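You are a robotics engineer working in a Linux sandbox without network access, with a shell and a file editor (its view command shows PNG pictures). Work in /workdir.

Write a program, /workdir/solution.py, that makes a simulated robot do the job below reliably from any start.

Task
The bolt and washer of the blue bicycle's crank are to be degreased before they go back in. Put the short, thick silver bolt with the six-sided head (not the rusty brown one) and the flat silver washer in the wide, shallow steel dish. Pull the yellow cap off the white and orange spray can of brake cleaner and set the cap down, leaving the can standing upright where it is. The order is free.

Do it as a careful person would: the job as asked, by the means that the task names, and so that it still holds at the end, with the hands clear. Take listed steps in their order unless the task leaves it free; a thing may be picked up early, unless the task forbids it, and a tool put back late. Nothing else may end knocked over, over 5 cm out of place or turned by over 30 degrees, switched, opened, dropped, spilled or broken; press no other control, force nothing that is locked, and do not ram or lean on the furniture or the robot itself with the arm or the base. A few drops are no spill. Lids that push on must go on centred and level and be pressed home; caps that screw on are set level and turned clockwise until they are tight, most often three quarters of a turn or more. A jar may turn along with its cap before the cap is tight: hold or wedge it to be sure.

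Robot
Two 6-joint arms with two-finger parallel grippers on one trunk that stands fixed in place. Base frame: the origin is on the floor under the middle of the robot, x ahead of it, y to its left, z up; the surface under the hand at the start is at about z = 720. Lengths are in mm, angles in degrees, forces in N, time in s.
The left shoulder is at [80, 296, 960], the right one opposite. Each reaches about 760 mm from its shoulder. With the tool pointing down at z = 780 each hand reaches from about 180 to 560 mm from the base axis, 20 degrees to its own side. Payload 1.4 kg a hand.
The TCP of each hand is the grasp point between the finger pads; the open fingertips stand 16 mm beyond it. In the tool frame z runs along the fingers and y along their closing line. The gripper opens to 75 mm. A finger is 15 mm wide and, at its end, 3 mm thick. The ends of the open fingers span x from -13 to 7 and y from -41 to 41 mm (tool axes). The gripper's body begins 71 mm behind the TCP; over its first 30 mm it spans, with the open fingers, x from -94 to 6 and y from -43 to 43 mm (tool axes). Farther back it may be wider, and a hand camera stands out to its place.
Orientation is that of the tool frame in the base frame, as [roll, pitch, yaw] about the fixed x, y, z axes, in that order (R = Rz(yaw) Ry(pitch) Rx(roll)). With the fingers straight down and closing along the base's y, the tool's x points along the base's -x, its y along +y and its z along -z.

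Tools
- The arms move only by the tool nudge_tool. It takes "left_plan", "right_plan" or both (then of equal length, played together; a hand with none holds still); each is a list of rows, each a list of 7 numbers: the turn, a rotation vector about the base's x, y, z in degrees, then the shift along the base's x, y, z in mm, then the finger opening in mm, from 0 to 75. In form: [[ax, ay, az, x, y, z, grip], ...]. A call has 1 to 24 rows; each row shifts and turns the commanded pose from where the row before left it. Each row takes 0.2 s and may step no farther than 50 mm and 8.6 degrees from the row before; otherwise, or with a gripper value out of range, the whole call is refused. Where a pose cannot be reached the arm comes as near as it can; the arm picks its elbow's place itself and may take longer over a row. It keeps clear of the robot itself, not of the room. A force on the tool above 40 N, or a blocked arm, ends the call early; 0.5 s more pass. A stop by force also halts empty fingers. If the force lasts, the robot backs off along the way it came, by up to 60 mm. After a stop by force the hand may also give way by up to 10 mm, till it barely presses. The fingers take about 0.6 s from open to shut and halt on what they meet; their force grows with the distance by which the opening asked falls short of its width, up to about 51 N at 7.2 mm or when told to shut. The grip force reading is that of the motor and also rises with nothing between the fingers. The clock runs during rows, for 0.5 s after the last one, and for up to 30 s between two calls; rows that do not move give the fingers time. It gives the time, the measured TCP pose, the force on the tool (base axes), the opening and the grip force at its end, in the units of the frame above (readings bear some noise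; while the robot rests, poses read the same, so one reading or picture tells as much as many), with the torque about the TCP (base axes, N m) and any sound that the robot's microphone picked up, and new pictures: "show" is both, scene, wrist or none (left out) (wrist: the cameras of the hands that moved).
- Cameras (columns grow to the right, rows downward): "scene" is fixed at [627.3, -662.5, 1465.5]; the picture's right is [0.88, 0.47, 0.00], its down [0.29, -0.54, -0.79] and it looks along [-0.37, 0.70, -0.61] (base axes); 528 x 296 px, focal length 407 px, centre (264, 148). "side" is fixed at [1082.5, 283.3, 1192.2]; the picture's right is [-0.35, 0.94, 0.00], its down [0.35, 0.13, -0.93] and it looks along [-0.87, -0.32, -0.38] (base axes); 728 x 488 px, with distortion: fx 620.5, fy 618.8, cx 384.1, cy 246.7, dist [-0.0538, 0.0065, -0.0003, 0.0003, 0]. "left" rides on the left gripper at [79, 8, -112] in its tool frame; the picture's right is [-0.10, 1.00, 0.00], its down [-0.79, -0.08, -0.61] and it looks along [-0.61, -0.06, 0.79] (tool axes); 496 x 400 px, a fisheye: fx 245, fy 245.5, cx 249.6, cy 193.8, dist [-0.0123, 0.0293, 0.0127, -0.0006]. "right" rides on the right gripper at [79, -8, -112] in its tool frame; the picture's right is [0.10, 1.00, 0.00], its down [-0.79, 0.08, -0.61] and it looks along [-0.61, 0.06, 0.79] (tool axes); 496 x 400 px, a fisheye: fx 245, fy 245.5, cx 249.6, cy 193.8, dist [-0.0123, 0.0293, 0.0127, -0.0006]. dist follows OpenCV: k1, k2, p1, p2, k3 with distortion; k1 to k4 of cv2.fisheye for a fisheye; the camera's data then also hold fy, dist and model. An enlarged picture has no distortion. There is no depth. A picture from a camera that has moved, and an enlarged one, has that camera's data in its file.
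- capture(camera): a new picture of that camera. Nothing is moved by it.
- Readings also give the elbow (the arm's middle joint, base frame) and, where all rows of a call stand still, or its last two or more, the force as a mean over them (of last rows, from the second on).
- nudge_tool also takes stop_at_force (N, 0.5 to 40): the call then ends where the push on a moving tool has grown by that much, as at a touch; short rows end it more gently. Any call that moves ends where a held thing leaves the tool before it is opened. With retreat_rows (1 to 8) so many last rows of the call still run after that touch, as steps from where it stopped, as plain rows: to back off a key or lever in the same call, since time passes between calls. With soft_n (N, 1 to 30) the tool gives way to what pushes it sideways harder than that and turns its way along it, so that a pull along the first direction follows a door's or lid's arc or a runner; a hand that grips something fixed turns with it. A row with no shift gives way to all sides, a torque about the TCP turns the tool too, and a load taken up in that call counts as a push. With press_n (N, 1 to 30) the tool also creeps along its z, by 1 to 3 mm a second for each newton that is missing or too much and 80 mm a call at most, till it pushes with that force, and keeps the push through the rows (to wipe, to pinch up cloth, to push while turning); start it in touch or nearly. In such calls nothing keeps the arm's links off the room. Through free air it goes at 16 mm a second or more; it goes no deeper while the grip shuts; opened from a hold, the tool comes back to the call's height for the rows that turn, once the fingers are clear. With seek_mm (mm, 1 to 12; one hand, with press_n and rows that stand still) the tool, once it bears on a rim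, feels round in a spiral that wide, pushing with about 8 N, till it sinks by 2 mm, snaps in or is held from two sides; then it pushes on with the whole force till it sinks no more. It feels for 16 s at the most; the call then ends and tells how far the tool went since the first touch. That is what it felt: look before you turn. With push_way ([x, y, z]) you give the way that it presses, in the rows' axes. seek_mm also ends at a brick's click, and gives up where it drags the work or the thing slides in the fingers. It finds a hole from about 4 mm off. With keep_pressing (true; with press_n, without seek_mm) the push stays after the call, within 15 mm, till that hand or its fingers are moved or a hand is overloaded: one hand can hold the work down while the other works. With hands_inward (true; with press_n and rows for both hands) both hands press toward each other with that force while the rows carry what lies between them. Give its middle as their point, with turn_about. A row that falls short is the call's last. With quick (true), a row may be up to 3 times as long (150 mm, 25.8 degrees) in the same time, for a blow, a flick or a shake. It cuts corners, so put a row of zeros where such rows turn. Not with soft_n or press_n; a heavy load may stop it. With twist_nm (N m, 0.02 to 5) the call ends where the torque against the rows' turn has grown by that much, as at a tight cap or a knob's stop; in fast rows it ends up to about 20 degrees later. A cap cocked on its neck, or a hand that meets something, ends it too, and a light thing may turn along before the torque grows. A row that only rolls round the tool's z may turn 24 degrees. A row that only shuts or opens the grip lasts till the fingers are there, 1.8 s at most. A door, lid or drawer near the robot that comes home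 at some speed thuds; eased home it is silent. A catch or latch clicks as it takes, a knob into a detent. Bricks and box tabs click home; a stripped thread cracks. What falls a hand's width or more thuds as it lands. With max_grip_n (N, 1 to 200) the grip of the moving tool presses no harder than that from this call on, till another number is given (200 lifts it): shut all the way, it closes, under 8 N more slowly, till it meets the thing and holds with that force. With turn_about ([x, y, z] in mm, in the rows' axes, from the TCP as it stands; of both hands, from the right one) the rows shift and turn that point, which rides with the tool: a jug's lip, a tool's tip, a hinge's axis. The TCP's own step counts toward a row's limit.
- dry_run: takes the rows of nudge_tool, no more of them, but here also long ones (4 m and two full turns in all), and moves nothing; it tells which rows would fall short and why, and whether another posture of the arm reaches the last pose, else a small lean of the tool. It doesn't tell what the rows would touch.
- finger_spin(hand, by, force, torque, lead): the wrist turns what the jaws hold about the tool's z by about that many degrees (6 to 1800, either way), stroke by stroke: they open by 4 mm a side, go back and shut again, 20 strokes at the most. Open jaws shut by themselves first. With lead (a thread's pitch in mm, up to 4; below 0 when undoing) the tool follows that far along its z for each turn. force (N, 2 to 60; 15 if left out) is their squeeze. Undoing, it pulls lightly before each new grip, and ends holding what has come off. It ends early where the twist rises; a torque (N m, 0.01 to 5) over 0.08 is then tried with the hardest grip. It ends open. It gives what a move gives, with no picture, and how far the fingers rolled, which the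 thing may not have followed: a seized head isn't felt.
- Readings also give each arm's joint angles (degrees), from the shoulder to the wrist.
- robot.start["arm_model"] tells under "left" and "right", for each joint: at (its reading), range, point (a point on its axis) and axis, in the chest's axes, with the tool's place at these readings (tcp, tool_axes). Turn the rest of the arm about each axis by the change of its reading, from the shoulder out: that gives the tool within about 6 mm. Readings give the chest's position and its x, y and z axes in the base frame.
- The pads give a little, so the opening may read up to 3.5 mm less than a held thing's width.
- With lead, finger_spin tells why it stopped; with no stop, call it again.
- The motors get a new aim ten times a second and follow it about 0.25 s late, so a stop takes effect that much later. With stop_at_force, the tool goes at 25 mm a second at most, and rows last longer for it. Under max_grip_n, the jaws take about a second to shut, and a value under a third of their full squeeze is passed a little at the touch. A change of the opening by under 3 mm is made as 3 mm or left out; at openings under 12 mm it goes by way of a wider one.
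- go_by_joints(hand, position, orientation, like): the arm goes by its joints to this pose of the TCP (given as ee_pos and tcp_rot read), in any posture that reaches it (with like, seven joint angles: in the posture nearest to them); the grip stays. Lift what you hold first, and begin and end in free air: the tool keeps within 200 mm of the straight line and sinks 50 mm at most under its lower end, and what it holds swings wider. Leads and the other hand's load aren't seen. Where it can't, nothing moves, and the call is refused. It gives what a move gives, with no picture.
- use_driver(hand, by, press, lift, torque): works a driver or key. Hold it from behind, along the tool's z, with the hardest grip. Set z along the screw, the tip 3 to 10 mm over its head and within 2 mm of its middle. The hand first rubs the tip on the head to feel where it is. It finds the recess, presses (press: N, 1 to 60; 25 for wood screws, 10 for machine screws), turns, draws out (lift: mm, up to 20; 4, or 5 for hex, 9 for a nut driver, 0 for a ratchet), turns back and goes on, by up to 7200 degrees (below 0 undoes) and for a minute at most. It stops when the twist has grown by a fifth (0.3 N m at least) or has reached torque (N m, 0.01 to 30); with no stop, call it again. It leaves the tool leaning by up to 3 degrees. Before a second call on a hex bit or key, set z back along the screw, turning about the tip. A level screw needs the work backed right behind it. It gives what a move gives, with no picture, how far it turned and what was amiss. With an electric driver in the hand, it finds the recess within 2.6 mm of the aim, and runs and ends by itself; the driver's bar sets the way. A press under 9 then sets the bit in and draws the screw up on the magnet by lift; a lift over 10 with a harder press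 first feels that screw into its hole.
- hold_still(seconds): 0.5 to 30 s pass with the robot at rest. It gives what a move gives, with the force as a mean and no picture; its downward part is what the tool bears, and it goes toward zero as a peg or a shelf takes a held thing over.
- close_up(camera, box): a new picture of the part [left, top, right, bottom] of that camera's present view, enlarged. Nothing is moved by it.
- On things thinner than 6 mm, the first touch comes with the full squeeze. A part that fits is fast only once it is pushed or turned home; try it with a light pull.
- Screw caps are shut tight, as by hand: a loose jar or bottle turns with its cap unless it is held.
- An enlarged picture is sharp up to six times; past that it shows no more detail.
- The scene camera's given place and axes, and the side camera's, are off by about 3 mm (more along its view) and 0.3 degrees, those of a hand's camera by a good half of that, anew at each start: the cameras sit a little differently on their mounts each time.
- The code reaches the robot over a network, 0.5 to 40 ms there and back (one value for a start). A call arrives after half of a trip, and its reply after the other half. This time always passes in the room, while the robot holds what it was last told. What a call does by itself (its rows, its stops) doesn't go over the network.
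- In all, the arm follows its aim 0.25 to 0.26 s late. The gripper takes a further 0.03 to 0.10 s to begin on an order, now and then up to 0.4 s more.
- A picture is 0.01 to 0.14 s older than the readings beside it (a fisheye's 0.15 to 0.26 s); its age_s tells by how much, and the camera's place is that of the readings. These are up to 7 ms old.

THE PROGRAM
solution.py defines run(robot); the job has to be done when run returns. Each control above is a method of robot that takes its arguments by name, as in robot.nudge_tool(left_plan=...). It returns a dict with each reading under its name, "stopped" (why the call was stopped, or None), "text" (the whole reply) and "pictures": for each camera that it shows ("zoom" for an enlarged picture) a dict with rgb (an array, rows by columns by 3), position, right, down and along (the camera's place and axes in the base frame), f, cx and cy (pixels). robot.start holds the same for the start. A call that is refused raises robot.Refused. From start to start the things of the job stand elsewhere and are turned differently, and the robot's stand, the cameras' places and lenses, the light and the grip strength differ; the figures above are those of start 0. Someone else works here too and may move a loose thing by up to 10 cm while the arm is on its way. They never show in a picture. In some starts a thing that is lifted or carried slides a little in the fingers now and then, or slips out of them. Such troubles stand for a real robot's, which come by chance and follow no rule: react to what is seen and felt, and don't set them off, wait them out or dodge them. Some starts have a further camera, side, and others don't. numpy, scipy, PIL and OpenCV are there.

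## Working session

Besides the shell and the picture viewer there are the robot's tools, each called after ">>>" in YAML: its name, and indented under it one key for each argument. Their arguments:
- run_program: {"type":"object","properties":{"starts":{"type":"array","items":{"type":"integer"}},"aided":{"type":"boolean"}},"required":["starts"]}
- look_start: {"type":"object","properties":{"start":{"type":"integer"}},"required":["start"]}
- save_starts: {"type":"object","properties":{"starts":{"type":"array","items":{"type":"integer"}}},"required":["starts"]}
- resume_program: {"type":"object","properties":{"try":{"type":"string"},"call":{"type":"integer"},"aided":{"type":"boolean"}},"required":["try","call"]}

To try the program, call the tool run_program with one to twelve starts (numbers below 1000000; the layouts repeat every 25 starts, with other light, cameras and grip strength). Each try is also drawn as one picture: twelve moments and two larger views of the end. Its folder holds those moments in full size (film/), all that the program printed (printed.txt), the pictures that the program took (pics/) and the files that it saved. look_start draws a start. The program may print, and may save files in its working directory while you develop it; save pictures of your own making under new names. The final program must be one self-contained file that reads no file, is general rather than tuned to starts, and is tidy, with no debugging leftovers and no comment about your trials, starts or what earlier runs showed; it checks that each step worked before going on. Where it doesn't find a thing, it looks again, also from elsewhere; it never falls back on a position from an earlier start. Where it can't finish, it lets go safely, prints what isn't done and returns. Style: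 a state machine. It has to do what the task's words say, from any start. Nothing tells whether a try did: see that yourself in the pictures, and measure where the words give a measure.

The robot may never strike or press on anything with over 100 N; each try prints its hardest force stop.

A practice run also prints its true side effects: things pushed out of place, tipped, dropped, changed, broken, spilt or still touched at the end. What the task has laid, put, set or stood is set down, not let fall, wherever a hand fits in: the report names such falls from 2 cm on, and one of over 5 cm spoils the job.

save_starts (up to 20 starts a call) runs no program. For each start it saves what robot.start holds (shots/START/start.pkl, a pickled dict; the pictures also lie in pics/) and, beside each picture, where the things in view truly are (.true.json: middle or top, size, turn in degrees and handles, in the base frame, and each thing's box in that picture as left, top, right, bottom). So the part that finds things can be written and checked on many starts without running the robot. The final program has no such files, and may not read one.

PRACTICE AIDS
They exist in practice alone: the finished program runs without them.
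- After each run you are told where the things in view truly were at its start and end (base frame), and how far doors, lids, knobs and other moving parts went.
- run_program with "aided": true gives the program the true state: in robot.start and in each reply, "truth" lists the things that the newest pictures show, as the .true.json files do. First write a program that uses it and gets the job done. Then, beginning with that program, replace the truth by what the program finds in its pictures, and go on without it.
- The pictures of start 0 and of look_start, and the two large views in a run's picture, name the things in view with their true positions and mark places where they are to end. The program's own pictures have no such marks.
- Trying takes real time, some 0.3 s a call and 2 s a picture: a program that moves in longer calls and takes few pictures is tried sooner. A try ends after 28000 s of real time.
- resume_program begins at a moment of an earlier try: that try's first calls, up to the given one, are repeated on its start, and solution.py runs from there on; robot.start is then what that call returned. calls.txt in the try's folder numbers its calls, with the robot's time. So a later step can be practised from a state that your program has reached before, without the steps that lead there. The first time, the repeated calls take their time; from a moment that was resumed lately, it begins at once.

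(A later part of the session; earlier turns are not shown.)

```bash
cd /workdir; cat parts/40_arm.py parts/50_rig.py
```

```text
# ---------------------------------------------------------------------------------- the arms

FINGER_PROFILE = ((16, -5, 3), (8, -12, 5), (-2, -21, 7), (-13, -31, 12), (-25, -42, 18),
                  (-36, -55, 23), (-45, -72, 28), (-52, -94, 29))
HAND_BALLS = np.array(
    [(x, y, z, 0) for x in np.linspace(-94, 7, 7) for y in np.linspace(-45, 45, 7) for z in (-55, -82)]
    + [(-88, 0, -98, 16), (-44, 0, -95, 32), (-44, 0, -120, 32), (88, 0, -120, 19)]
    + [(x, 0, -121, 8) for x in (0, 20, 40, 60)], float)


def finger_points(opening, side):
    """Points on one finger in the tool frame; its profile gives (z, least x, thickness)."""
    return np.array([(x, side * (opening / 2 + y), z) for z, least, thick in FINGER_PROFILE
                     for x in np.linspace(least, 7, int((7 - least) / 14) + 2) for y in (0, thick)])


def hand_parts(opening):
    palm = HAND_BALLS[HAND_BALLS[:, 3] == 0, :3]
    stem = np.vstack([circle(32, 12) + (-44, 0, z) for z in (-82, -100, -130, -160)])
    fingers = [finger_points(opening, side) for side in (-1, 1)]
    return [palm, stem] + [f[f[:, 2] >= -13] for f in fingers] + [f[f[:, 2] <= -13] for f in fingers]


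def hand_balls(opening):
    """Balls (x, y, z, radius) that hold the hand, the fingers last, in the tool frame."""
    fingers = np.vstack([finger_points(opening, side) for side in (-1, 1)])
    return np.vstack([HAND_BALLS, np.pad(fingers, ((0, 0), (0, 1)))])


def pinching(point, angles, depth):
    """Stances with these angles in which the lowest depth mm of the fingers flank a point."""
    x, z = np.mgrid[-21:6.6:0.25, -2:16.1:0.25]
    blade = x >= np.interp(z, *np.array(FINGER_PROFILE)[::-1, :2].T)
    tilts, index = np.unique(np.radians(angles[:, 1]), return_inverse=True)
    sin, cos = np.sin(tilts)[:, None], np.cos(tilts)[:, None]
    ahead, up = z[blade] * sin - x[blade] * cos, -z[blade] * cos - x[blade] * sin
    low = up < up.min(1, keepdims=True) + depth
    ahead, up, lean = ((ahead * low).sum(1) / low.sum(1))[index], up.min(1)[index], np.radians(angles[:, 2])
    stances = np.column_stack([np.tile(point, (len(angles), 1)), angles])
    return shifted(stances, ahead=-ahead, aside=up * np.sin(lean), up=-up * np.cos(lean))


class Kinematics:
    """A six-joint arm: a turntable, three pitch joints, then the wrist's yaw and roll."""

    JOINTS = [0, 1, 3, 4, 5, 6]
    SQUARE = np.array([0.0, 0.0, 90.0, 0.0, 90.0, 0.0])

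    def __init__(self, model, chest):
        self.at = np.array(model["at"])[self.JOINTS]
        self.limits = np.array(model["range"])[self.JOINTS]
        self.pivots = np.array(model["point"])[self.JOINTS] + chest
        self.axes = np.array(model["axis"])[self.JOINTS]
        self.tool = pose(Rotation.from_matrix(np.array(model["tool_axes"]).T).as_matrix(),
                         np.array(model["tcp"]) + chest)
        links = self.links(self.SQUARE[None])[:, 0]
        pivots = np.array([carry(link, pivot[None])[0] for link, pivot in zip(links, self.pivots)])
        axes = np.einsum("nij,nj->ni", links[:, :3, :3], self.axes)
        flat = pivots[:, 0] + 1j * pivots[:, 2]
        self.base = pivots[0, :2]
        self.shoulder = flat[1] - self.base[0]
        self.upper, self.fore = flat[2] - flat[1], flat[3] - flat[2]
        self.wrist_length = pivots[4, 0] - pivots[3, 0]
        self.wrist = carry(np.linalg.inv(links[5] @ self.tool), np.r_[pivots[4, :2], pivots[5, 2]][None])
        self.signs = np.sign([axes[0, 2], axes[1, 1], axes[2, 1], axes[3, 1], axes[4, 2], axes[5, 0]])

    def links(self, joints):
        frame, frames = np.eye(4), []
        for pivot, axis, change in zip(self.pivots, self.axes, (joints - self.at).T):
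            rotation = turn(change[:, None] * axis)
            frame = frame @ pose(rotation, pivot - rotation @ pivot)
            frames.append(frame)
        return np.array(frames)

    def forward(self, joints):
        return self.links(joints)[5] @ self.tool

    def levers(self, joints):
        """The TCP's motion (m) for each radian of each joint."""
        links = self.links(joints[None])[:, 0]
        pivots = carry(links, self.pivots[:, None])[:, 0]
        axes = np.einsum("nij,nj->ni", links[:, :3, :3], self.axes)
        return np.cross(axes, (links[5] @ self.tool)[:3, 3] - pivots) / 1000

    def inverse(self, frames):
        """The joints for these tool poses, the mm of reach to spare, and balls that hold the arm."""
        wrist = carry(frames, self.wrist)[:, 0]
        outward = wrist[:, 0] - self.base[0] + 1j * (wrist[:, 1] - self.base[1])
        swing = np.angle(outward)
        local = np.swapaxes(turn(np.outer(np.degrees(swing), [0, 0, 1])), 1, 2) @ frames[:, :3, :3]
        pitch, yaw = np.arctan2(-local[:, 2, 2], local[:, 0, 2]), np.arcsin(np.clip(local[:, 1, 2], -1, 1))
        roll = np.arctan2(local[:, 1, 0], local[:, 1, 1])
        forward = np.exp(-1j * pitch)
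        hand = abs(outward) + 1j * wrist[:, 2]
        span = hand - self.wrist_length * forward - self.shoulder
        upper, fore = abs(self.upper), abs(self.fore)
        cosine = (upper ** 2 + abs(span) ** 2 - fore ** 2) / (2 * upper * abs(span))
        elbow = upper * np.exp(1j * (np.angle(span) + np.arccos(np.clip(cosine, -1, 1))))
        first, second = -np.angle(elbow / self.upper), -np.angle((span - elbow) / self.fore)
        angles = np.column_stack([swing, first, second - first, pitch - second, yaw, roll])
        middles = [hand, hand + 45j * forward, hand - self.wrist_length * forward / 2]
        middles += [self.shoulder + elbow + share * (span - elbow) for share in (1, 0.8, 0.6, 0.4, 0.2, 0)]
        middles = np.column_stack(middles)
        level = middles.real * np.exp(1j * swing)[:, None]
        radii = np.broadcast_to([38.0, 44.0, 42.0, 50.0] + [42.0] * 5, level.shape)
        balls = np.stack([level.real + self.base[0], level.imag + self.base[1], middles.imag, radii], -1)
        return self.SQUARE + self.signs * np.degrees(angles), upper + fore - abs(span), balls


class Arm:
    """One arm: its readings, what the pictures tell of their error, and its moves."""

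    PRIOR = np.r_[[3.0] * 6, [0.4] * 3, 6.0, 6.0, 1.5]
    STIFFNESS = np.array([80.0, 80.0, 80.0, 10.0, 10.0, 10.0])
    PIVOT = pose(np.eye(3), [450.0, 0.0, TABLE])

    def __init__(self, rig, name):
        start = rig.robot.start
        self.rig, self.name, self.side = rig, name, 1 if name == "left" else -1
        self.model = Kinematics(start["arm_model"][name], np.array(start["chest position"]))
        self.mount = np.linalg.inv(self.reading) @ View(start["pictures"][name]).pose
        self.offsets, self.frame = np.zeros(6), np.eye(4)
        self.sightings = []
        self.aim, self.grip = self.modelled, OPEN
        self.load = np.zeros((0, 4))

    @property
    def reading(self):
        angles = self.rig.state[self.name + "_tcp_rot"]
        return pose(Rotation.from_euler("xyz", angles, degrees=True).as_matrix(),
                    self.rig.state[self.name + "_ee_pos"])

    @property
    def width(self):
        return self.rig.state[self.name + "_gripper_width"]

    @property
    def holds(self):
        return len(self.load) > 0 and self.width > 0.7

    @property
    def joints(self):
        return self.model.inverse(self.reading[None])[0][0]

    @property
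    def modelled(self):
        return self.model.forward(self.joints[None])[0]

    @property
    def pose(self):
        return self.frame @ self.model.forward(self.joints[None] + self.offsets)[0]

    @property
    def stance(self):
        return pose_stance(self.pose)

    def learn(self, true_pose):
        """Fit the joints' offsets to all sightings, and make the newest one hold exactly."""
        self.sightings.append((self.joints, true_pose))
        joints, seen = (np.array(column) for column in zip(*self.sightings))

        def misfit(errors):
            frame = moved(self.PIVOT, errors[6:]) @ np.linalg.inv(self.PIVOT)
            expected = frame @ self.model.forward(joints + errors[:6])
            return np.r_[(expected - seen)[:, :3, 3].ravel(), 4 * turn_between(seen, expected).ravel(),
                         errors / self.PRIOR]

        self.offsets = least_squares(misfit, np.r_[self.offsets, np.zeros(6)], loss="soft_l1").x[:6]
        self.frame = true_pose @ np.linalg.inv(self.model.forward(joints[-1:] + self.offsets)[0])

    def remount(self, error):
        """Take the camera to sit elsewhere on the hand, by this much in the tool frame."""
        self.mount = pose(np.eye(3), error) @ self.mount
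        if self.sightings:
            self.sightings = [(joints, seen @ pose(np.eye(3), -error)) for joints, seen in self.sightings]
            self.frame = self.pose @ pose(np.eye(3), -error) @ np.linalg.inv(self.pose) @ self.frame

    def solve(self, frames):
        """For true poses: the joints to ask for, how far they are from any limit, the arm's balls."""
        joints, reach, balls = self.model.inverse(np.linalg.inv(self.frame) @ frames)
        joints = joints - self.offsets
        spare = np.minimum(joints - self.model.limits[:, 0], self.model.limits[:, 1] - joints).min(1)
        balls[..., :3] = carry(self.frame, balls[..., :3])
        return joints, np.minimum(spare, reach / 2), balls

    def balls(self, frames, opening):
        """Balls that hold the arm, the hand and its load at these poses, and the joints' leeway."""
        _, leeway, arm = self.solve(frames)
        hand = np.vstack([hand_balls(opening), self.load])
        radii = np.broadcast_to(hand[:, 3:], (len(frames), len(hand), 1))
        return np.concatenate([arm, np.dstack([carry(frames, hand[:, :3]), radii])], 1), leeway

    def lowest(self, stances, opening):
        """The height of the lowest point of the fingers and their load in these stances."""
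        points = np.vstack([hand_balls(opening)[len(HAND_BALLS):], self.load])[:, :3]
        return carry(stance_pose(stances), points)[..., 2].min(1)

    def rows(self, start, joints, step):
        """Rows that lead from a pose, given as the readings do, through these postures."""
        rows = []
        for frame in self.model.forward(joints):
            change = np.r_[turn_between(start, frame), frame[:3, 3] - start[:3, 3]]
            count = int(max(np.linalg.norm(change[:3]) / 7, np.linalg.norm(change[3:]) / step)) + 1
            rows += [np.r_[change / count, self.grip].tolist()] * count
            start = frame
        return rows

    def still(self, count):
        return [[0.0] * 6 + [float(self.grip)]] * count

    def play(self, rows, **options):
        for first in range(0, len(rows), 24):
            self.rig.nudge({self: rows[first:first + 24]}, **options)

    def move(self, stances, step=30.0):
        self.play(self.rows(self.aim, self.solve(stance_pose(np.atleast_2d(stances)))[0], step) + self.still(1))
        if np.linalg.norm((self.aim - self.modelled)[:3, 3]) > 30:
            self.aim = self.modelled
            raise Trouble(f"the {self.name} hand fell short of its place")

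    def creep(self, stance, way=-UP, beyond=0.0):
        """Close in on the stance along a way, or pass it by beyond; tell whether the hand met something.

        The steps never turn back, so the joints' friction stays on one side, and each of them
        takes up a part of the error across the way.
        """
        goal, distances = stance_pose(stance), []
        for _ in range(40):
            here = self.pose
            error, twist = goal[:3, 3] - here[:3, 3], turn_between(here, goal)
            distances.append(error @ way)
            trace("creep", self.name, error, twist)  #DBG
            if distances[-1] + beyond < 0.8:
                return False
            if len(distances) > 3 and distances[-4] - distances[-1] < 1.2:
                return True
            ahead = min(np.clip(distances[-1] / 3, 2.5, 8.0), max(distances[-1] + beyond, 1.5))
            across = error - distances[-1] * way
            change = np.r_[0.5 * twist * (abs(twist) > 0.8), ahead * way + 0.6 * across]
            self.play(self.rows(self.modelled, self.solve(moved(here, change)[None])[0], 5.0) + self.still(1))
        raise Trouble(f"the {self.name} hand does not get to its place")

    def strain(self, joints, force):
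        """Push with a force from this posture, by asking each soft joint as far beyond it as that takes."""
        asked = joints + np.degrees(self.model.levers(joints) @ force / self.STIFFNESS)
        asked = np.clip(asked, self.model.limits[:, 0] + 1, self.model.limits[:, 1] - 1)
        self.play(self.rows(self.aim, asked[None], 10.0) + self.still(1))

        if opening != self.grip:
            self.grip = opening
            self.play(self.still(3))

    def take(self, points, grasp):
        """Count these points as the hand's load; grasp is the pose in which it gripped them."""
        self.load = np.pad(carry(np.linalg.inv(grasp), points), ((0, 0), (0, 1)))

    def let_go(self, opening):
        """Stop pressing, open the fingers and tell where the load is."""
        place = carry(self.pose, self.load[:, :3]).mean(0) if len(self.load) else self.pose[:3, 3]
        self.load = self.load[:0]
        self.strain(self.joints, np.zeros(3))
        self.set_grip(opening)
        return place


class Rig:
    """The robot with its newest readings, its two arms and its cameras."""

    def __init__(self, robot):
        self.robot, self.state = robot, dict(robot.start)
        self.scene = View(robot.start["pictures"]["scene"])
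        self.left, self.right = Arm(self, "left"), Arm(self, "right")
        self.arms = (self.left, self.right)
        self.scene_error = np.zeros(6)
        self.map = None

    def other(self, arm):
        return self.left if arm is self.right else self.right

    def nudge(self, plans, **options):
        """Play rows for one arm or both, and keep track of the poses that they command."""
        reply = self.robot.nudge_tool(**{arm.name + "_plan": rows for arm, rows in plans.items()}, **options)
        self.state.update(reply)
        for arm, rows in plans.items():
            for row in rows:
                arm.aim = moved(arm.aim, np.array(row[:6]))
        hindrance = reply["stopped"] or ("out of reach" in reply["text"] and "a pose is out of reach")
        if hindrance:
            for arm in self.arms:
                arm.aim = arm.modelled
            raise Trouble(f"a move was stopped: {hindrance}")

    def enlarge(self, camera, box):
        return View(self.robot.close_up(camera=camera, box=box)["pictures"]["zoom"])

    def scene_view(self):
        view = View(self.robot.capture(camera="scene")["pictures"]["scene"])
        view.pose = moved(view.pose, self.scene_error)
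        return view

    def scene_tiles(self, area, zoom, height=0.0):
        points = grid(area, 8, TABLE + height).reshape(-1, 3)
        tiles = [self.enlarge("scene", box) for box in tile_boxes(self.scene, points, zoom)]
        for tile in tiles:
            tile.pose = moved(tile.pose, self.scene_error)
        return tiles

    @staticmethod
    def as_hand_view(arm, view, border):
        view.pose = arm.pose @ arm.mount
        view.hide([carry(arm.pose, part) for part in hand_parts(arm.width)], border)
        return view

    def locate(self, arm, view):
        """Learn from a picture of its camera where the hand truly is; tell whether that worked."""
        self.as_hand_view(arm, view, 5)
        located = (bool(arm.sightings) and self.map.locate(view, True)) or self.map.locate(view, False)
        seen = view.pose @ np.linalg.inv(arm.mount)
        trace("locate", arm.name, located, seen[:3, 3], seen[:3, 3] - arm.pose[:3, 3], turn_between(arm.pose, seen))  #DBG
        if located:
            arm.learn(seen)
        return located

    def look(self, arm):
        self.state.update(self.robot.capture(camera=arm.name))
        view = View(self.state["pictures"][arm.name])
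        view.located = self.locate(arm, view)
        return view

    def hand_tiles(self, arm, view, area, zoom):
        """Enlarged pictures of the part of the area that the hand's camera sees well."""
        points = grid(area, 8).reshape(-1, 3)
        points = points[(view.pixel_size(points) < 2.2) & (unit(points - view.place) @ view.pose[:3, 2] > 0.6)]
        return [self.as_hand_view(arm, self.enlarge(arm.name, box), 8) for box in tile_boxes(view, points, zoom)]

    def fingertip_view(self, arm):
        view = View(self.robot.start["pictures"][arm.name])
        view.pose = arm.mount
        tips = view.project(np.array([[x, y, 16.0] for x in (-12, 24) for y in (-52, 52)]))
        view = self.enlarge(arm.name, np.r_[tips.min(0), tips.max(0)].astype(int).tolist())
        view.pose = arm.mount
        return view
```

```bash
cd /workdir; cat parts/55_room.py; cat dev/harness.py dev/e8.py
```

```text
# ---------------------------------------------------------------------------------- planning

CHEST = np.array([[-150.0, -442.0, 785.0], [173.0, 442.0, 858.0]])
PEDESTALS = np.array([(60.0, y, z, 75.0) for y in (-300, 300) for z in (875, 910, 945)])
STANCE_SCALE = np.array([1.0, 1.0, 1.0, 2.0, 2.5, 2.5])
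ARM_BALLS = 9
BODY = ARM_BALLS + len(HAND_BALLS)
COLOURS = {"washer": looks_silver, "bolt": looks_silver, "cap": looks_yellow}


def ball_gaps(first, second):
    """For each set of balls in first, its least gap to the balls of second."""
    gaps = cdist(first[..., :3].reshape(-1, 3), second[:, :3]) - second[:, 3]
    return (gaps.min(1).reshape(first.shape[:2]) - first[..., 3]).min(1)


def box_gaps(balls, box):
    outside = np.maximum(box[0] - balls[..., :3], balls[..., :3] - box[1])
    return np.linalg.norm(outside.clip(min=0), axis=-1) + outside.max(-1).clip(max=0) - balls[..., 3]


def coarse(balls):
    """Fewer and larger balls that hold an arm and its hand."""
    small = balls[:, 3] == 0
    _, index = np.unique(np.round(balls[small, :3] / 25), axis=0, return_index=True)
    return np.vstack([balls[~small], balls[small][index] + (0, 0, 0, 8)])


def between(first, second, step=12.0):
    count = int(np.linalg.norm((second - first) * STANCE_SCALE) / step) + 1
    return np.linspace(first, second, count + 1)[1:]


def cheapest_path(nodes, prices, passable):
    """A way from the first stance to the second through the others, or None."""
    lengths = cdist(nodes * STANCE_SCALE, nodes * STANCE_SCALE)
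    near = lengths <= np.sort(lengths, 1)[:, min(14, len(nodes) - 1), None]
    costs, checked = np.where(near | near.T, (lengths + 1) * (prices[:, None] + prices), np.inf), set()
    for _ in range(300):
        totals, before = dijkstra(costs, indices=0, return_predecessors=True)
        if np.isinf(totals[1]):
            break
        path = [1]
        while path[0]:
            path.insert(0, before[path[0]])
        legs = set(itertools.pairwise(path)) - checked
        blocked = [leg for leg in legs if not passable(*nodes[list(leg)])]
        checked |= legs.difference(blocked)
        for leg in blocked:
            costs[leg] = costs[leg[::-1]] = np.inf
        if not blocked:
            return straightened(list(nodes[path]), passable)
    return None


def straightened(path, passable):
    for last in range(len(path) - 1, 1, -1):
        if passable(path[0], path[last]):
            return path[:1] + straightened(path[last:], passable)
    return path[:1] + straightened(path[1:], passable) if len(path) > 1 else path


class Room:
    """What stands on the top, how clear of it a stance is, and ways through it."""

    RADII = {"can": CAN_RADIUS, "cap": 40.0, "dish": DISH_RADIUS, "bolt": 14.0, "washer": 14.0}
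    TOPS = {"can": 88.0, "cap": 36.0, "bolt": 15.5}

    def __init__(self, rig):
        self.rig, self.things, self.capped, self.shunned = rig, {}, True, []
        self.random = np.random.default_rng(0)

    def floor(self, place):
        """How far above the top a thing rests at this place."""
        in_dish = "dish" in self.things and apart(place, self.things["dish"].place) < DISH_FLOOR_RADIUS
        return DISH_FLOOR if in_dish else 0.0

    def on_can(self, place):
        return "can" in self.things and apart(place, self.things["can"].place) < 45

    def shape_of(self, name, place):
        if name == "can":
            return CAN if self.capped else BARE_CAN
        if name == "cap" and self.on_can(place):
            return PERCHED_CAP
        return DISH if name == "dish" else LOOSE[name].raised(self.floor(place))

    def spared(self, name):
        """The things that the fingers may touch while they work on the named one."""
        perched = name == "cap" and name in self.things and self.on_can(self.things[name].place)
        return {name, "can"} if perched else {name}

    def gaps(self, balls, name):
        """How far the balls are from the named thing."""
        thing, (x, y, z, radius) = self.things[name], np.moveaxis(balls, -1, 0)
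        out = np.hypot(x - thing.place[0], y - thing.place[1])
        if name == "dish":
            height = np.minimum(z - TABLE, DISH_HEIGHT)
            wall = np.interp(height, [DISH_FLOOR, DISH_HEIGHT], [DISH_FLOOR_RADIUS, DISH_RADIUS])
            return np.hypot(out - wall, z - TABLE - height) - radius - 2
        beside, above = out - self.RADII[name], z - thing.place[2] - self.TOPS[name]
        return np.where(np.minimum(beside, above) > 0, np.hypot(beside, above), np.maximum(beside, above)) - radius

    def in_sight(self, view, point, radius=0.0):
        """Whether neither the can nor the dish's wall hides a low point, or that radius about it, from the camera."""
        ray = np.pad(np.linspace(point, view.place, 200), ((0, 0), (0, 1)))
        return point[2] >= TABLE + DISH_HEIGHT or all(self.gaps(ray, name).min() > radius
                                                      for name in ("can", "dish") if name in self.things)

    def best_fit(self, name, views, places, reach, votes=1, doubt=None):
        """The named thing's best fit within reach (in its grains) of one of the places, less the doubt in it."""
        def fit(place, reach):
            shape = self.shape_of(name, place)
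            middle, reach = np.r_[place[:2], TABLE + shape.lies[0][0]], reach * shape.grain
            chosen = best_views(views, middle, shape.size + reach / 2)
            chosen = ([view for view in chosen if self.in_sight(view, middle)] or chosen)[:2 * votes]
            if not chosen:
                return Found(middle, UP, 0.0)
            found = fit_shape(chosen, shape, place, reach, votes)
            taken = name in LOOSE and any(apart(self.things[other].place, found.place) < 7
                                          for other in LOOSE if other != name and other in self.things)
            if taken or (doubt and name in COLOURS and not COLOURS[name](chosen, found.place)):
                return replace(found, fit=0.0)
            return replace(found, fit=found.fit - doubt(found)) if doubt else found

        best = max((fit(place, reach) for place in places), key=lambda found: found.fit)
        return fit(best.place, 10) if best.fit > 0 else best

    def shift(self, name, found):
        """Note a thing's new place; the dish takes along what lies in it."""
        for other, thing in self.things.items():
            if name == "dish" and other in LOOSE and self.floor(thing.place):
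                self.things[other] = replace(thing, place=thing.place + found.place - self.things[name].place)
        self.things[name] = found

    def unclaimed(self, places, margin=0.0, but=None):
        """Which of the places lie by that margin away from the known things."""
        free = np.ones(places.shape[:-1], bool)
        for name, thing in self.things.items():
            if name != but:
                free &= apart(places, thing.place) > self.RADII[name] + margin
        return free

    def unobstructed(self, view, name):
        """The view without the parts in which the arms or the can may hide the named thing."""
        view, bodies = copy.copy(view), []
        view.free = view.free.copy()
        if view.fisheye is None:
            corners = np.vstack([np.eye(3), -np.eye(3)])
            for arm in self.rig.arms:
                balls = arm.solve(arm.pose[None])[2][0]
                bodies += [np.vstack([ball[:3] + ball[3] * corners for ball in pair]) for pair in itertools.pairwise(balls)]
                bodies += [carry(arm.pose, part) for part in hand_parts(arm.width)]
        if name != "can" and "can" in self.things:
            can = self.things["can"]
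            if view.shows(can.place, 50) > 0.4 and apart(can.place, view.place) < apart(self.things[name].place, view.place):
                bodies.append(CAN.points(can))
        view.hide(bodies, 2)
        return view

    def clearance(self, arm, stances, opening, working_on=None, alone=False):
        """The least gap (mm) between the arm and anything else, and the joints' leeway (degrees).

        While a hand works on something, its fingers and its load may touch that and the top.
        """
        balls, leeway = arm.balls(stance_pose(np.atleast_2d(stances)), opening)
        x, y, z, radius = np.moveaxis(balls, -1, 0)
        strict = np.arange(x.shape[1]) < (BODY if working_on else np.inf)
        unknown = np.maximum(abs(y) - 430, x - 740) + radius > 0
        gaps = np.where(strict, z - radius - TABLE - np.where(unknown, 80, 8), np.inf)
        for name in set(self.things) - {"washer"}:
            gap = self.gaps(balls, name)
            gaps = np.minimum(gaps, np.where(strict | (name not in self.spared(working_on)), gap, np.inf))
        gaps = np.minimum(gaps, box_gaps(balls, CHEST)).min(1)
        gaps = np.minimum(gaps, ball_gaps(balls[:, ARM_BALLS:], PEDESTALS))
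        if not alone:
            other = self.rig.other(arm)
            gaps = np.minimum(gaps, ball_gaps(balls, coarse(other.balls(other.pose[None], other.width)[0][0])) - 10)
        return gaps, leeway

    def merit(self, arm, stances, opening, working_on, approach):
        """How good the stances are to work in, with these (ahead, up) steps free; below 0 is unusable."""
        merit = np.full(len(stances), -np.inf)
        usable = arm.solve(stance_pose(stances))[1] > 4
        if usable.any():
            gaps, leeway = np.min([self.clearance(arm, shifted(stances[usable], ahead=ahead, up=up), opening,
                                                  working_on, alone=True)
                                   for ahead, up in [(0, 0), *approach]], 0)
            value = 100 + 2 * np.minimum(gaps, 22) + 1.5 * np.minimum(leeway, 14)
            wrist = abs(arm.solve(stance_pose(stances[usable]))[0][:, 4:] - (90, 0))
            merit[usable] = np.where((gaps > 5) & (leeway > 4), value - 0.08 * wrist.sum(1), -np.inf)
        for failed in self.shunned:
            merit -= 25 * np.exp(-(((stances - failed) * STANCE_SCALE / 50) ** 2).sum(1))
        return merit

    def route(self, arm, goal):
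        """Stances that lead the arm to the goal clear of everything; a load is kept low."""
        ends, opening = np.array([arm.stance, goal], float), arm.width
        end_gaps, end_leeway = self.clearance(arm, ends, opening)

        def passable(stances, margin):
            gaps, leeway = self.clearance(arm, stances, opening)
            away = cdist(stances * STANCE_SCALE, ends * STANCE_SCALE)
            needed = np.maximum(end_gaps - 2 + 0.15 * away, np.minimum(end_gaps - 2 + 0.4 * away, 0)).min(1)
            return (gaps > np.minimum(margin, needed)) & (leeway > np.minimum(4, (end_leeway - 1 + 0.02 * away).min(1)))

        for margin, count in ((18, 0), (18, 500), (12, 900), (7, 1500)):
            nodes = self.waypoints(ends, count)
            nodes = np.vstack([ends, nodes[passable(nodes, margin)]]) if count else ends
            heights = np.maximum(nodes[:, 2] - ends[:, 2].max(), 0) * bool(len(arm.load))
            path = cheapest_path(nodes, 1 + heights / 20, lambda *leg: passable(between(*leg), margin).all())
            if path:
                trace("route", arm.name, margin, count, np.round(path).tolist())  #DBG
                return np.vstack([between(*leg, 24.0) for leg in itertools.pairwise(path)])
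        raise Trouble(f"the {arm.name} hand has no clear way")

    def waypoints(self, ends, count):
        shares = self.random.random((count, 1))
        nodes = ends[0] + shares * (ends[1] - ends[0]) + self.random.normal(size=(count, 6)) * (110, 70, 0, 20, 10, 0)
        nodes[:, 2] += self.random.choice([0, 0, 30, 70, 130, 190], count)
        lifted = [shifted(end, ahead=-back, up=up) for end in ends for back in (0, 60) for up in (25, 60, 120, 180)]
        return np.vstack([nodes, *lifted])




# ---- development harness
import pickle, time, traceback
np.set_printoptions(suppress=True, linewidth=220, precision=2)
LOG = {"looks": []}
TRACE = []
CALLS = [0, 0.0]
def trace(*a):
    TRACE.append("[%d %.0f] " % (CALLS[0], CALLS[1]) + " ".join("%.2f" % x if isinstance(x, float) else str(x) for x in a))
Found.__repr__ = lambda f: "<%s%s fit %.2f>" % (f.place.round(1), "" if f.axis[2] > .99 else f.axis.round(2), f.fit)
def keep(tag, **what):
    LOG["looks"].append(dict(tag=tag, call=CALLS[0], **what))
def strip(o):
    if isinstance(o, View): return ("View", dict(o.__dict__))
    if isinstance(o, Found): return dict(o.__dict__)
    if isinstance(o, dict): return {k: strip(v) for k, v in o.items()}
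    if isinstance(o, (list, tuple)): return [strip(v) for v in o]
    return o
class Spy:
    def __init__(self, robot):
        self._r = robot; self.start = robot.start; self.Refused = robot.Refused
    def __getattr__(self, name):
        f = getattr(self._r, name)
        def call(**k):
            r = f(**k); CALLS[0] += 1
            if "time" in r: CALLS[1] = r["time"]
            if name == "nudge_tool":
                for s in ("left", "right"):
                    if s + "_plan" in k:
                        extra = [l for l in r["text"].splitlines() if any(w in l for w in ("sound", "hear", "short", "left the"))]
                        trace("   nudge", s, len(k[s + "_plan"]), np.array(r[s + "_ee_pos"]), "F", np.array(r[s + "_ft_force"]), "w", r[s + "_gripper_width"], "g", r[s + "_grasp_force"], r["stopped"] or "", *extra)
            if r.get("truth"): LOG.setdefault("truth", []).append((CALLS[0], r["truth"]))
            return r
        return call
MAIN = run
def run(robot):
    t0 = time.time()
    try:
        MAIN(Spy(robot))
    except Exception:
        print(traceback.format_exc()[-1500:])
    finally:
        open("trace.txt", "w").write("\n".join(TRACE) + "\n")
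        pickle.dump(strip(LOG), open("log.pkl", "wb"))
        print("calls %d, robot time %.0f, real %.0f, cpu %.0f" % (CALLS[0], CALLS[1], time.time() - t0, time.process_time()))
class Faulty(Job):
    def slip(self):
        arm=self.arm; print("INJECTED slip of",self.task,"at",arm.stance.round())
        self.faults.pop(self.task)
        arm.grip=float(arm.width+4 if self.task=="cap" else arm.width+9); arm.play(arm.still(2))
        for a in self.rig.arms: a.strain(a.joints,np.zeros(3))
        arm.grip=0.0; arm.play(arm.still(3)); raise Trouble("slip")
    def lift_cap(self):
        if self.faults.get("cap")=="lift": self.slip()
        return Job.lift_cap(self)
    def carry(self):
        f=self.faults.get(self.task)
        if f=="carry":
            self.watch(self.arm); route=self.room.route(self.arm,shifted(self.destination(),up=45)); self.arm.move(route[:max(1,int(len(route)*self.rng.uniform(.3,.9)))])
        if f: self.slip()
        return Job.carry(self)
def MAIN(robot):
    J=Faulty(robot); J.rng=np.random.default_rng(int(abs(robot.start["left_ee_pos"][0])*10))
    J.faults={"cap":"lift","bolt":J.rng.choice(["lift","carry"]),"washer":J.rng.choice(["lift","carry","",""])}
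    J.run()
```

```bash
cd /workdir; sed -n 1,280p parts/60_job.py
```

```text
# ---------------------------------------------------------------------------------- the job

LOOKOUTS = ((300, 300, 965, 0, 10, 0), (330, 150, 965, -20, 15, 0), (450, 220, 965, -10, 30, 0))
FURTHER_LOOKOUTS = ((540, 170, 965, -60, 40, 0), (400, 380, 965, 15, 20, 0), (250, 170, 965, -40, 0, 0))
REST = (290, 400, 985, 0, 5, 0)
CRUISE = TABLE + 225
STRAY = 130.0
NEWS = 0.4
OPENINGS = {"washer": 38.0, "bolt": 38.0, "cap": OPEN}
PINCHES = {"washer": (-1.0, 2.0, 2.5), "bolt": (-7.0, 9.0, 0.0), "cap": (-12.0, 20.0, 0.0)}
WIDTHS = {"washer": (0.7, 27), "bolt": (10, 27), "cap": (55, 70)}
HOLD_HEIGHT, HOLD_TILT, HOLD_BACK = 100.0, 78.0, 9.0
PULL_HEIGHT, PULL_BACK = 156.0, 2.5
LIFT = 68.0
TASKS = {"washer": "the washer is not in the dish", "bolt": "the bolt is not in the dish",
         "cap": "the cap is not off the can and set down"}
MOST_TRIES, MOST_STEPS = 7, 250


def own(arm, stance):
    """A stance of the left arm, mirrored for the right one."""
    return np.array(stance, float) * (1, arm.side, 1, arm.side, 1, arm.side)


def fan(arm, point, turns, tilts, leans=(0,)):
    """All these angles of a stance; turns count from the way in which the arm reaches out to the point."""
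    bearing = np.degrees(np.arctan2(*(point[:2] - arm.model.base)[::-1]))
    return np.array(list(itertools.product(turns, tilts, leans)), float) + (bearing, 0, 0)


class Job:
    """The state machine: each state is a method that does one step and returns the next state."""

    def __init__(self, robot):
        self.rig = Rig(robot)
        self.room = Room(self.rig)
        self.things, self.last_seen = self.room.things, {}
        self.done, self.tries = set(), dict.fromkeys(TASKS, 0)
        self.task, self.arm, self.holder = "washer", self.rig.left, self.rig.right
        self.stance = self.hold = self.tilt = None

    def run(self):
        state = self.calibrate
        for step in range(MOST_STEPS + 3):
            trace("STATE", state.__name__)  #DBG
            try:
                state = (state if step < MOST_STEPS else self.finish)()
            except (Trouble, self.rig.robot.Refused) as trouble:
                print(f"{state.__name__}: {trouble}")
                trace("TROUBLE", trouble)  #DBG
                state = self.recover
            if state is None:
                break
        for task in TASKS:
            if task not in self.done:
                print("Not done:", TASKS[task])

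    # ------------------------------------------------------------------ going and looking

    def go(self, arm, stance):
        """Take the hand to the stance; down among the things it keeps an eye on them on its way."""
        route = self.room.route(arm, stance)
        while len(route) > 7 and route[4:, 2].min() < CRUISE - 20:
            arm.move(route[:5])
            route = route[5:]
            if arm.stance[2] < CRUISE + 20:
                self.watch(arm)
                if self.room.clearance(arm, route, arm.width)[0].min() < 5:
                    raise Trouble(f"the way of the {arm.name} hand is no longer clear")
        arm.move(route)

    def rest(self, arm):
        if np.linalg.norm(arm.stance[:3] - own(arm, REST)[:3]) > 30:
            self.go(arm, own(arm, REST))

    def go_above(self, arm, stance, back=0.0):
        """Go as near as the arm gets to a place over the stance that is higher than all things."""
        above = shifted((*stance[:2], CRUISE, stance[3], min(stance[4], 50), stance[5]), ahead=-back)
        options = np.vstack([above, between(above, own(arm, REST))])
        gaps, leeway = self.room.clearance(arm, options, arm.width)
        self.go(arm, options[np.argmax((gaps > 18) & (leeway > 8))])

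    def track(self, name, views):
        """Follow a large thing that someone may have moved."""
        place = self.things[name].place
        shape, views = self.room.shape_of(name, place), [self.room.unobstructed(view, name) for view in views]
        found, share = follow(views, shape, place, 12)
        trace("track", name, found, share)  #DBG
        if found.fit < shape.least_fit and share > 0.5:
            guess = self.room.best_fit(name, views, likely_places(views, shape, around(place, STRAY), 1), 16)
            other, share = follow(views, shape, guess.place, 12)
            trace("track elsewhere", name, guess, other, share)  #DBG
            found = other if other.fit > found.fit + 0.1 else found
        if found.fit >= shape.least_fit:
            self.room.shift(name, found)

    def watch(self, arm):
        """Take new pictures, and bring the places of the hand, the can and the dish up to date."""
        view = self.rig.look(arm)
        views = [view] * view.located + [self.rig.scene_view()]
        for name in ("can", "dish"):
            if name in self.things:
                self.track(name, views)
        keep("watch", views=views, things=dict(self.things), poses=[(a.pose, a.width) for a in self.rig.arms], capped=self.room.capped)  #DBG
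        return view

    def sight(self, view, spread=0):
        """Find the task's thing at its known place or within spread of it, in a view of the working hand."""
        place = self.things[self.task].place
        views = [view] if self.task == "cap" else self.rig.hand_tiles(self.arm, view, around(place, spread + 9), 3)
        places = grid(around(place, spread), 22).reshape(-1, 3) + (11, 11, 0) if spread else [place]
        found = self.room.best_fit(self.task, views, places, 30)
        trace("sight", self.task, found, found.place - place, len(views))  #DBG
        keep("sight", views=views, found=found, name=self.task)  #DBG
        if found.fit < LOOSE[self.task].least_fit:
            raise Trouble(f"the {self.task} is not where it was")
        self.things[self.task] = found
        return found

    def aim(self, view):
        """Aim the stance at the task's thing; tell whether that still lies as it was planned."""
        before = self.things[self.task]
        found = self.sight(view) if self.room.in_sight(view, before.place, 7.0) else before
        self.stance[:3] += found.place - before.place
        return np.linalg.norm(found.place - before.place) < 12 and abs(found.axis @ before.axis) > 0.9

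    def missing(self):
        wanted = ["can", "dish"] + [task for task in TASKS if task not in self.done and self.tries[task] < MOST_TRIES]
        return [name for name in wanted if name not in self.things and (name != "cap" or not self.room.capped)]

    def find(self, name, views, effort):
        """The named thing's sure fit, or None. One that got away lies where the top has changed."""
        shape, top = self.room.shape_of(name, np.zeros(3)), self.rig.map
        news = np.maximum(top.changes(), top.bumps() * (effort > 2)) * self.room.unclaimed(top.points, but="dish")
        places = likely_places(views, shape, WORK_AREA, 3, self.room.unclaimed)
        if name in LOOSE:
            last = self.last_seen.get(name, places[0])
            ranks = np.where(news > NEWS, news - 0.001 * apart(top.points, last), -np.inf)
            places += [last, *peaks(ranks, top.points, 8 * effort, shape.size)]

        def doubt(found):
            if top.highest(news, found.place, shape.size / 2)[0] > NEWS:
                return 0.0
            return 0.08 if abs(found.axis[2]) > 0.9 else 1.0

        found = self.room.best_fit(name, views, places, 40, 2, doubt)
        trace("seek", name, found, len(places), self.room.capped)  #DBG
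        return found if found.fit >= shape.least_fit else None

    def seek_on_can(self, views):
        """A cap that has slipped may sit on the can again, or lie askew on top of it."""
        can = self.things["can"].place
        found = self.room.best_fit("cap", views, [can], 32, 3, lambda found: 0.0)
        trace("seek on can", found, found.place - can)  #DBG
        if found.fit >= CAP.least_fit and self.room.on_can(found.place):
            self.room.capped = apart(found.place, can) < 5 and found.axis[2] > 0.97
            if not self.room.capped:
                self.things["cap"] = found

    def seek(self, wide, close, effort):
        """Search the pictures for the things whose places are not known."""
        if "cap" in self.missing():
            self.seek_on_can(wide)
        for name in ("can", "dish", *TASKS):
            if name in self.missing():
                found = self.find(name, close if name in ("washer", "bolt") else wide, effort)
                if found:
                    self.things[name] = found
                    if name in ("washer", "bolt") and self.room.floor(found.place):
                        self.done.add(name)

    # ------------------------------------------------------------------ states: getting to know the room

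    def calibrate(self):
        """Map the top, and find the errors of the cameras' mounts and of the joints' readings."""
        rig = self.rig
        tiles = rig.scene_tiles(WORK_AREA, 3)
        rig.map = TableMap(tiles)
        for arm in rig.arms:
            self.go(arm, own(arm, LOOKOUTS[0]))
        views = [view for view in map(rig.look, rig.arms) if view.located]
        if views:
            rig.scene_error = rig.map.scene_error(rig.scene, views)
            for tile in tiles:
                tile.pose = moved(tile.pose, rig.scene_error)
            rig.map = TableMap(tiles)
        for arm in rig.arms:
            arm.sightings.clear()
        tips = {arm: [] for arm in rig.arms}
        for stance, arm in itertools.product(LOOKOUTS, rig.arms):
            self.go(arm, own(arm, stance))
            view = rig.look(arm)
            tips[arm].append(rig.fingertip_view(arm))
            if view.located:
                rig.map.add(view)
        for arm in rig.arms:
            trace("mount", arm.name, mount_error(tips[arm], arm.mount, arm.width))  #DBG
            arm.remount(mount_error(tips[arm], arm.mount, arm.width))
        return self.survey

    def survey(self):
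        """Look over the top with both hands, from ever more places while something is missing."""
        rig, wide, close = self.rig, [], []
        rig.map.renew()
        for effort, stance in enumerate(LOOKOUTS[::-1] + FURTHER_LOOKOUTS, 2 - len(LOOKOUTS)):
            for arm in rig.arms:
                self.go(arm, own(arm, stance))
                view = self.watch(arm)
                if view.located:
                    rig.map.add(view)
                    wide.append(view)
                    close += rig.hand_tiles(arm, view, WORK_AREA, 3)
            if effort > 0 and close:
                if self.last_seen: keep("survey", wide=wide, close=close, unlike=rig.map.unlike.astype(np.float16), last=dict(self.last_seen), known=dict(self.things))  #DBG
                self.seek(wide + [rig.scene_view()], close, effort)
                if not self.missing():
                    break
        for task in TASKS:
            if self.lacks(task):
                self.tries[task] += 3
        return self.choose

    def lacks(self, task):
        """Whether the place of something that the task needs is not known."""
        needed = {task, "dish"} if task != "cap" else {"can"} if self.room.capped else {"cap"}
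        return task not in self.done and not needed <= set(self.things)

    def choose(self):
        waiting = [task for task in TASKS if task not in self.done and self.tries[task] < MOST_TRIES]
        if not waiting:
            return self.finish
        self.task = next((task for task in waiting if not self.lacks(task)), None)
        if self.task is None:
            self.task = waiting[0]
            return self.survey
        self.tries[self.task] += 1
        return self.plan_cap if self.task == "cap" and self.room.capped else self.plan_pick

    # ------------------------------------------------------------------ states: picking a thing up

    def pinches(self, arm):
        """The stances in which the arm could pinch the task's thing, with their merits."""
        thing = self.things[self.task]
        leans = (0, -10, 10, -20, 20) if self.task == "bolt" else (0,)
        angles = fan(arm, thing.place, range(-90, 91, 10), range(0, 51, 5), leans)
        above, depth, ahead = (2.0, 7.0, 0.0) if self.task == "bolt" and thing.axis[2] > 0.9 else PINCHES[self.task]
        stances = shifted(pinching(thing.place + above * UP, angles, depth), ahead=ahead)
        stances[:, 2] += np.maximum(TABLE - arm.lowest(stances, OPENINGS[self.task]), 0) * (angles[:, 2] != 0)
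        merits = self.room.merit(arm, stances, OPENINGS[self.task], self.task, [(0, 32), (0, 100)])
        askew = np.maximum(abs(stance_pose(stances)[:, :2, 1] @ thing.axis[:2]) - 0.1, 0)
        return stances, merits - 250 * askew - 0.012 * (self.level_tilt(stances) - 10) ** 2 - abs(angles[:, 2])

    def level_tilt(self, stances):
        """The tilt at which the task's thing, pinched in these stances, would rest on a level top."""
        thing, heading = self.things[self.task], np.radians(stances[..., 3])
        if self.task != "cap" or not self.room.on_can(thing.place):
            return stances[..., 4]
        forward = thing.axis[0] * np.cos(heading) + thing.axis[1] * np.sin(heading)
        return stances[..., 4] + np.degrees(np.arctan2(forward, thing.axis[2]))

    def plan_pick(self):
        """Choose the hand and its stance; one that also reaches the dish comes first."""
        options = []
        for arm in self.rig.arms:
            stances, merits = self.pinches(arm)
            if self.task != "cap":
                ends, end_merits = self.settings(arm, self.dish_spots(), range(0, 51, 5))
                change = abs(stances[:, 4, None] - ends[:, 4])
                merits += np.where(change <= 25, end_merits - 0.5 * change, -np.inf).max(1).clip(min=100)
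            options.append((merits.max(), arm, stances[merits.argmax()]))
            trace("option", arm.name, float(merits.max()), stances[merits.argmax()])  #DBG
        merit, self.arm, self.stance = max(options, key=lambda option: option[0])
        if np.isinf(merit):
            raise Trouble(f"no hand can get at the {self.task}")
        return self.approach

    def still_clear(self, arm, stance, opening, working_on):
        return self.room.clearance(arm, stance, opening, working_on, alone=True)[0][0] > 2

    def approach(self):
```

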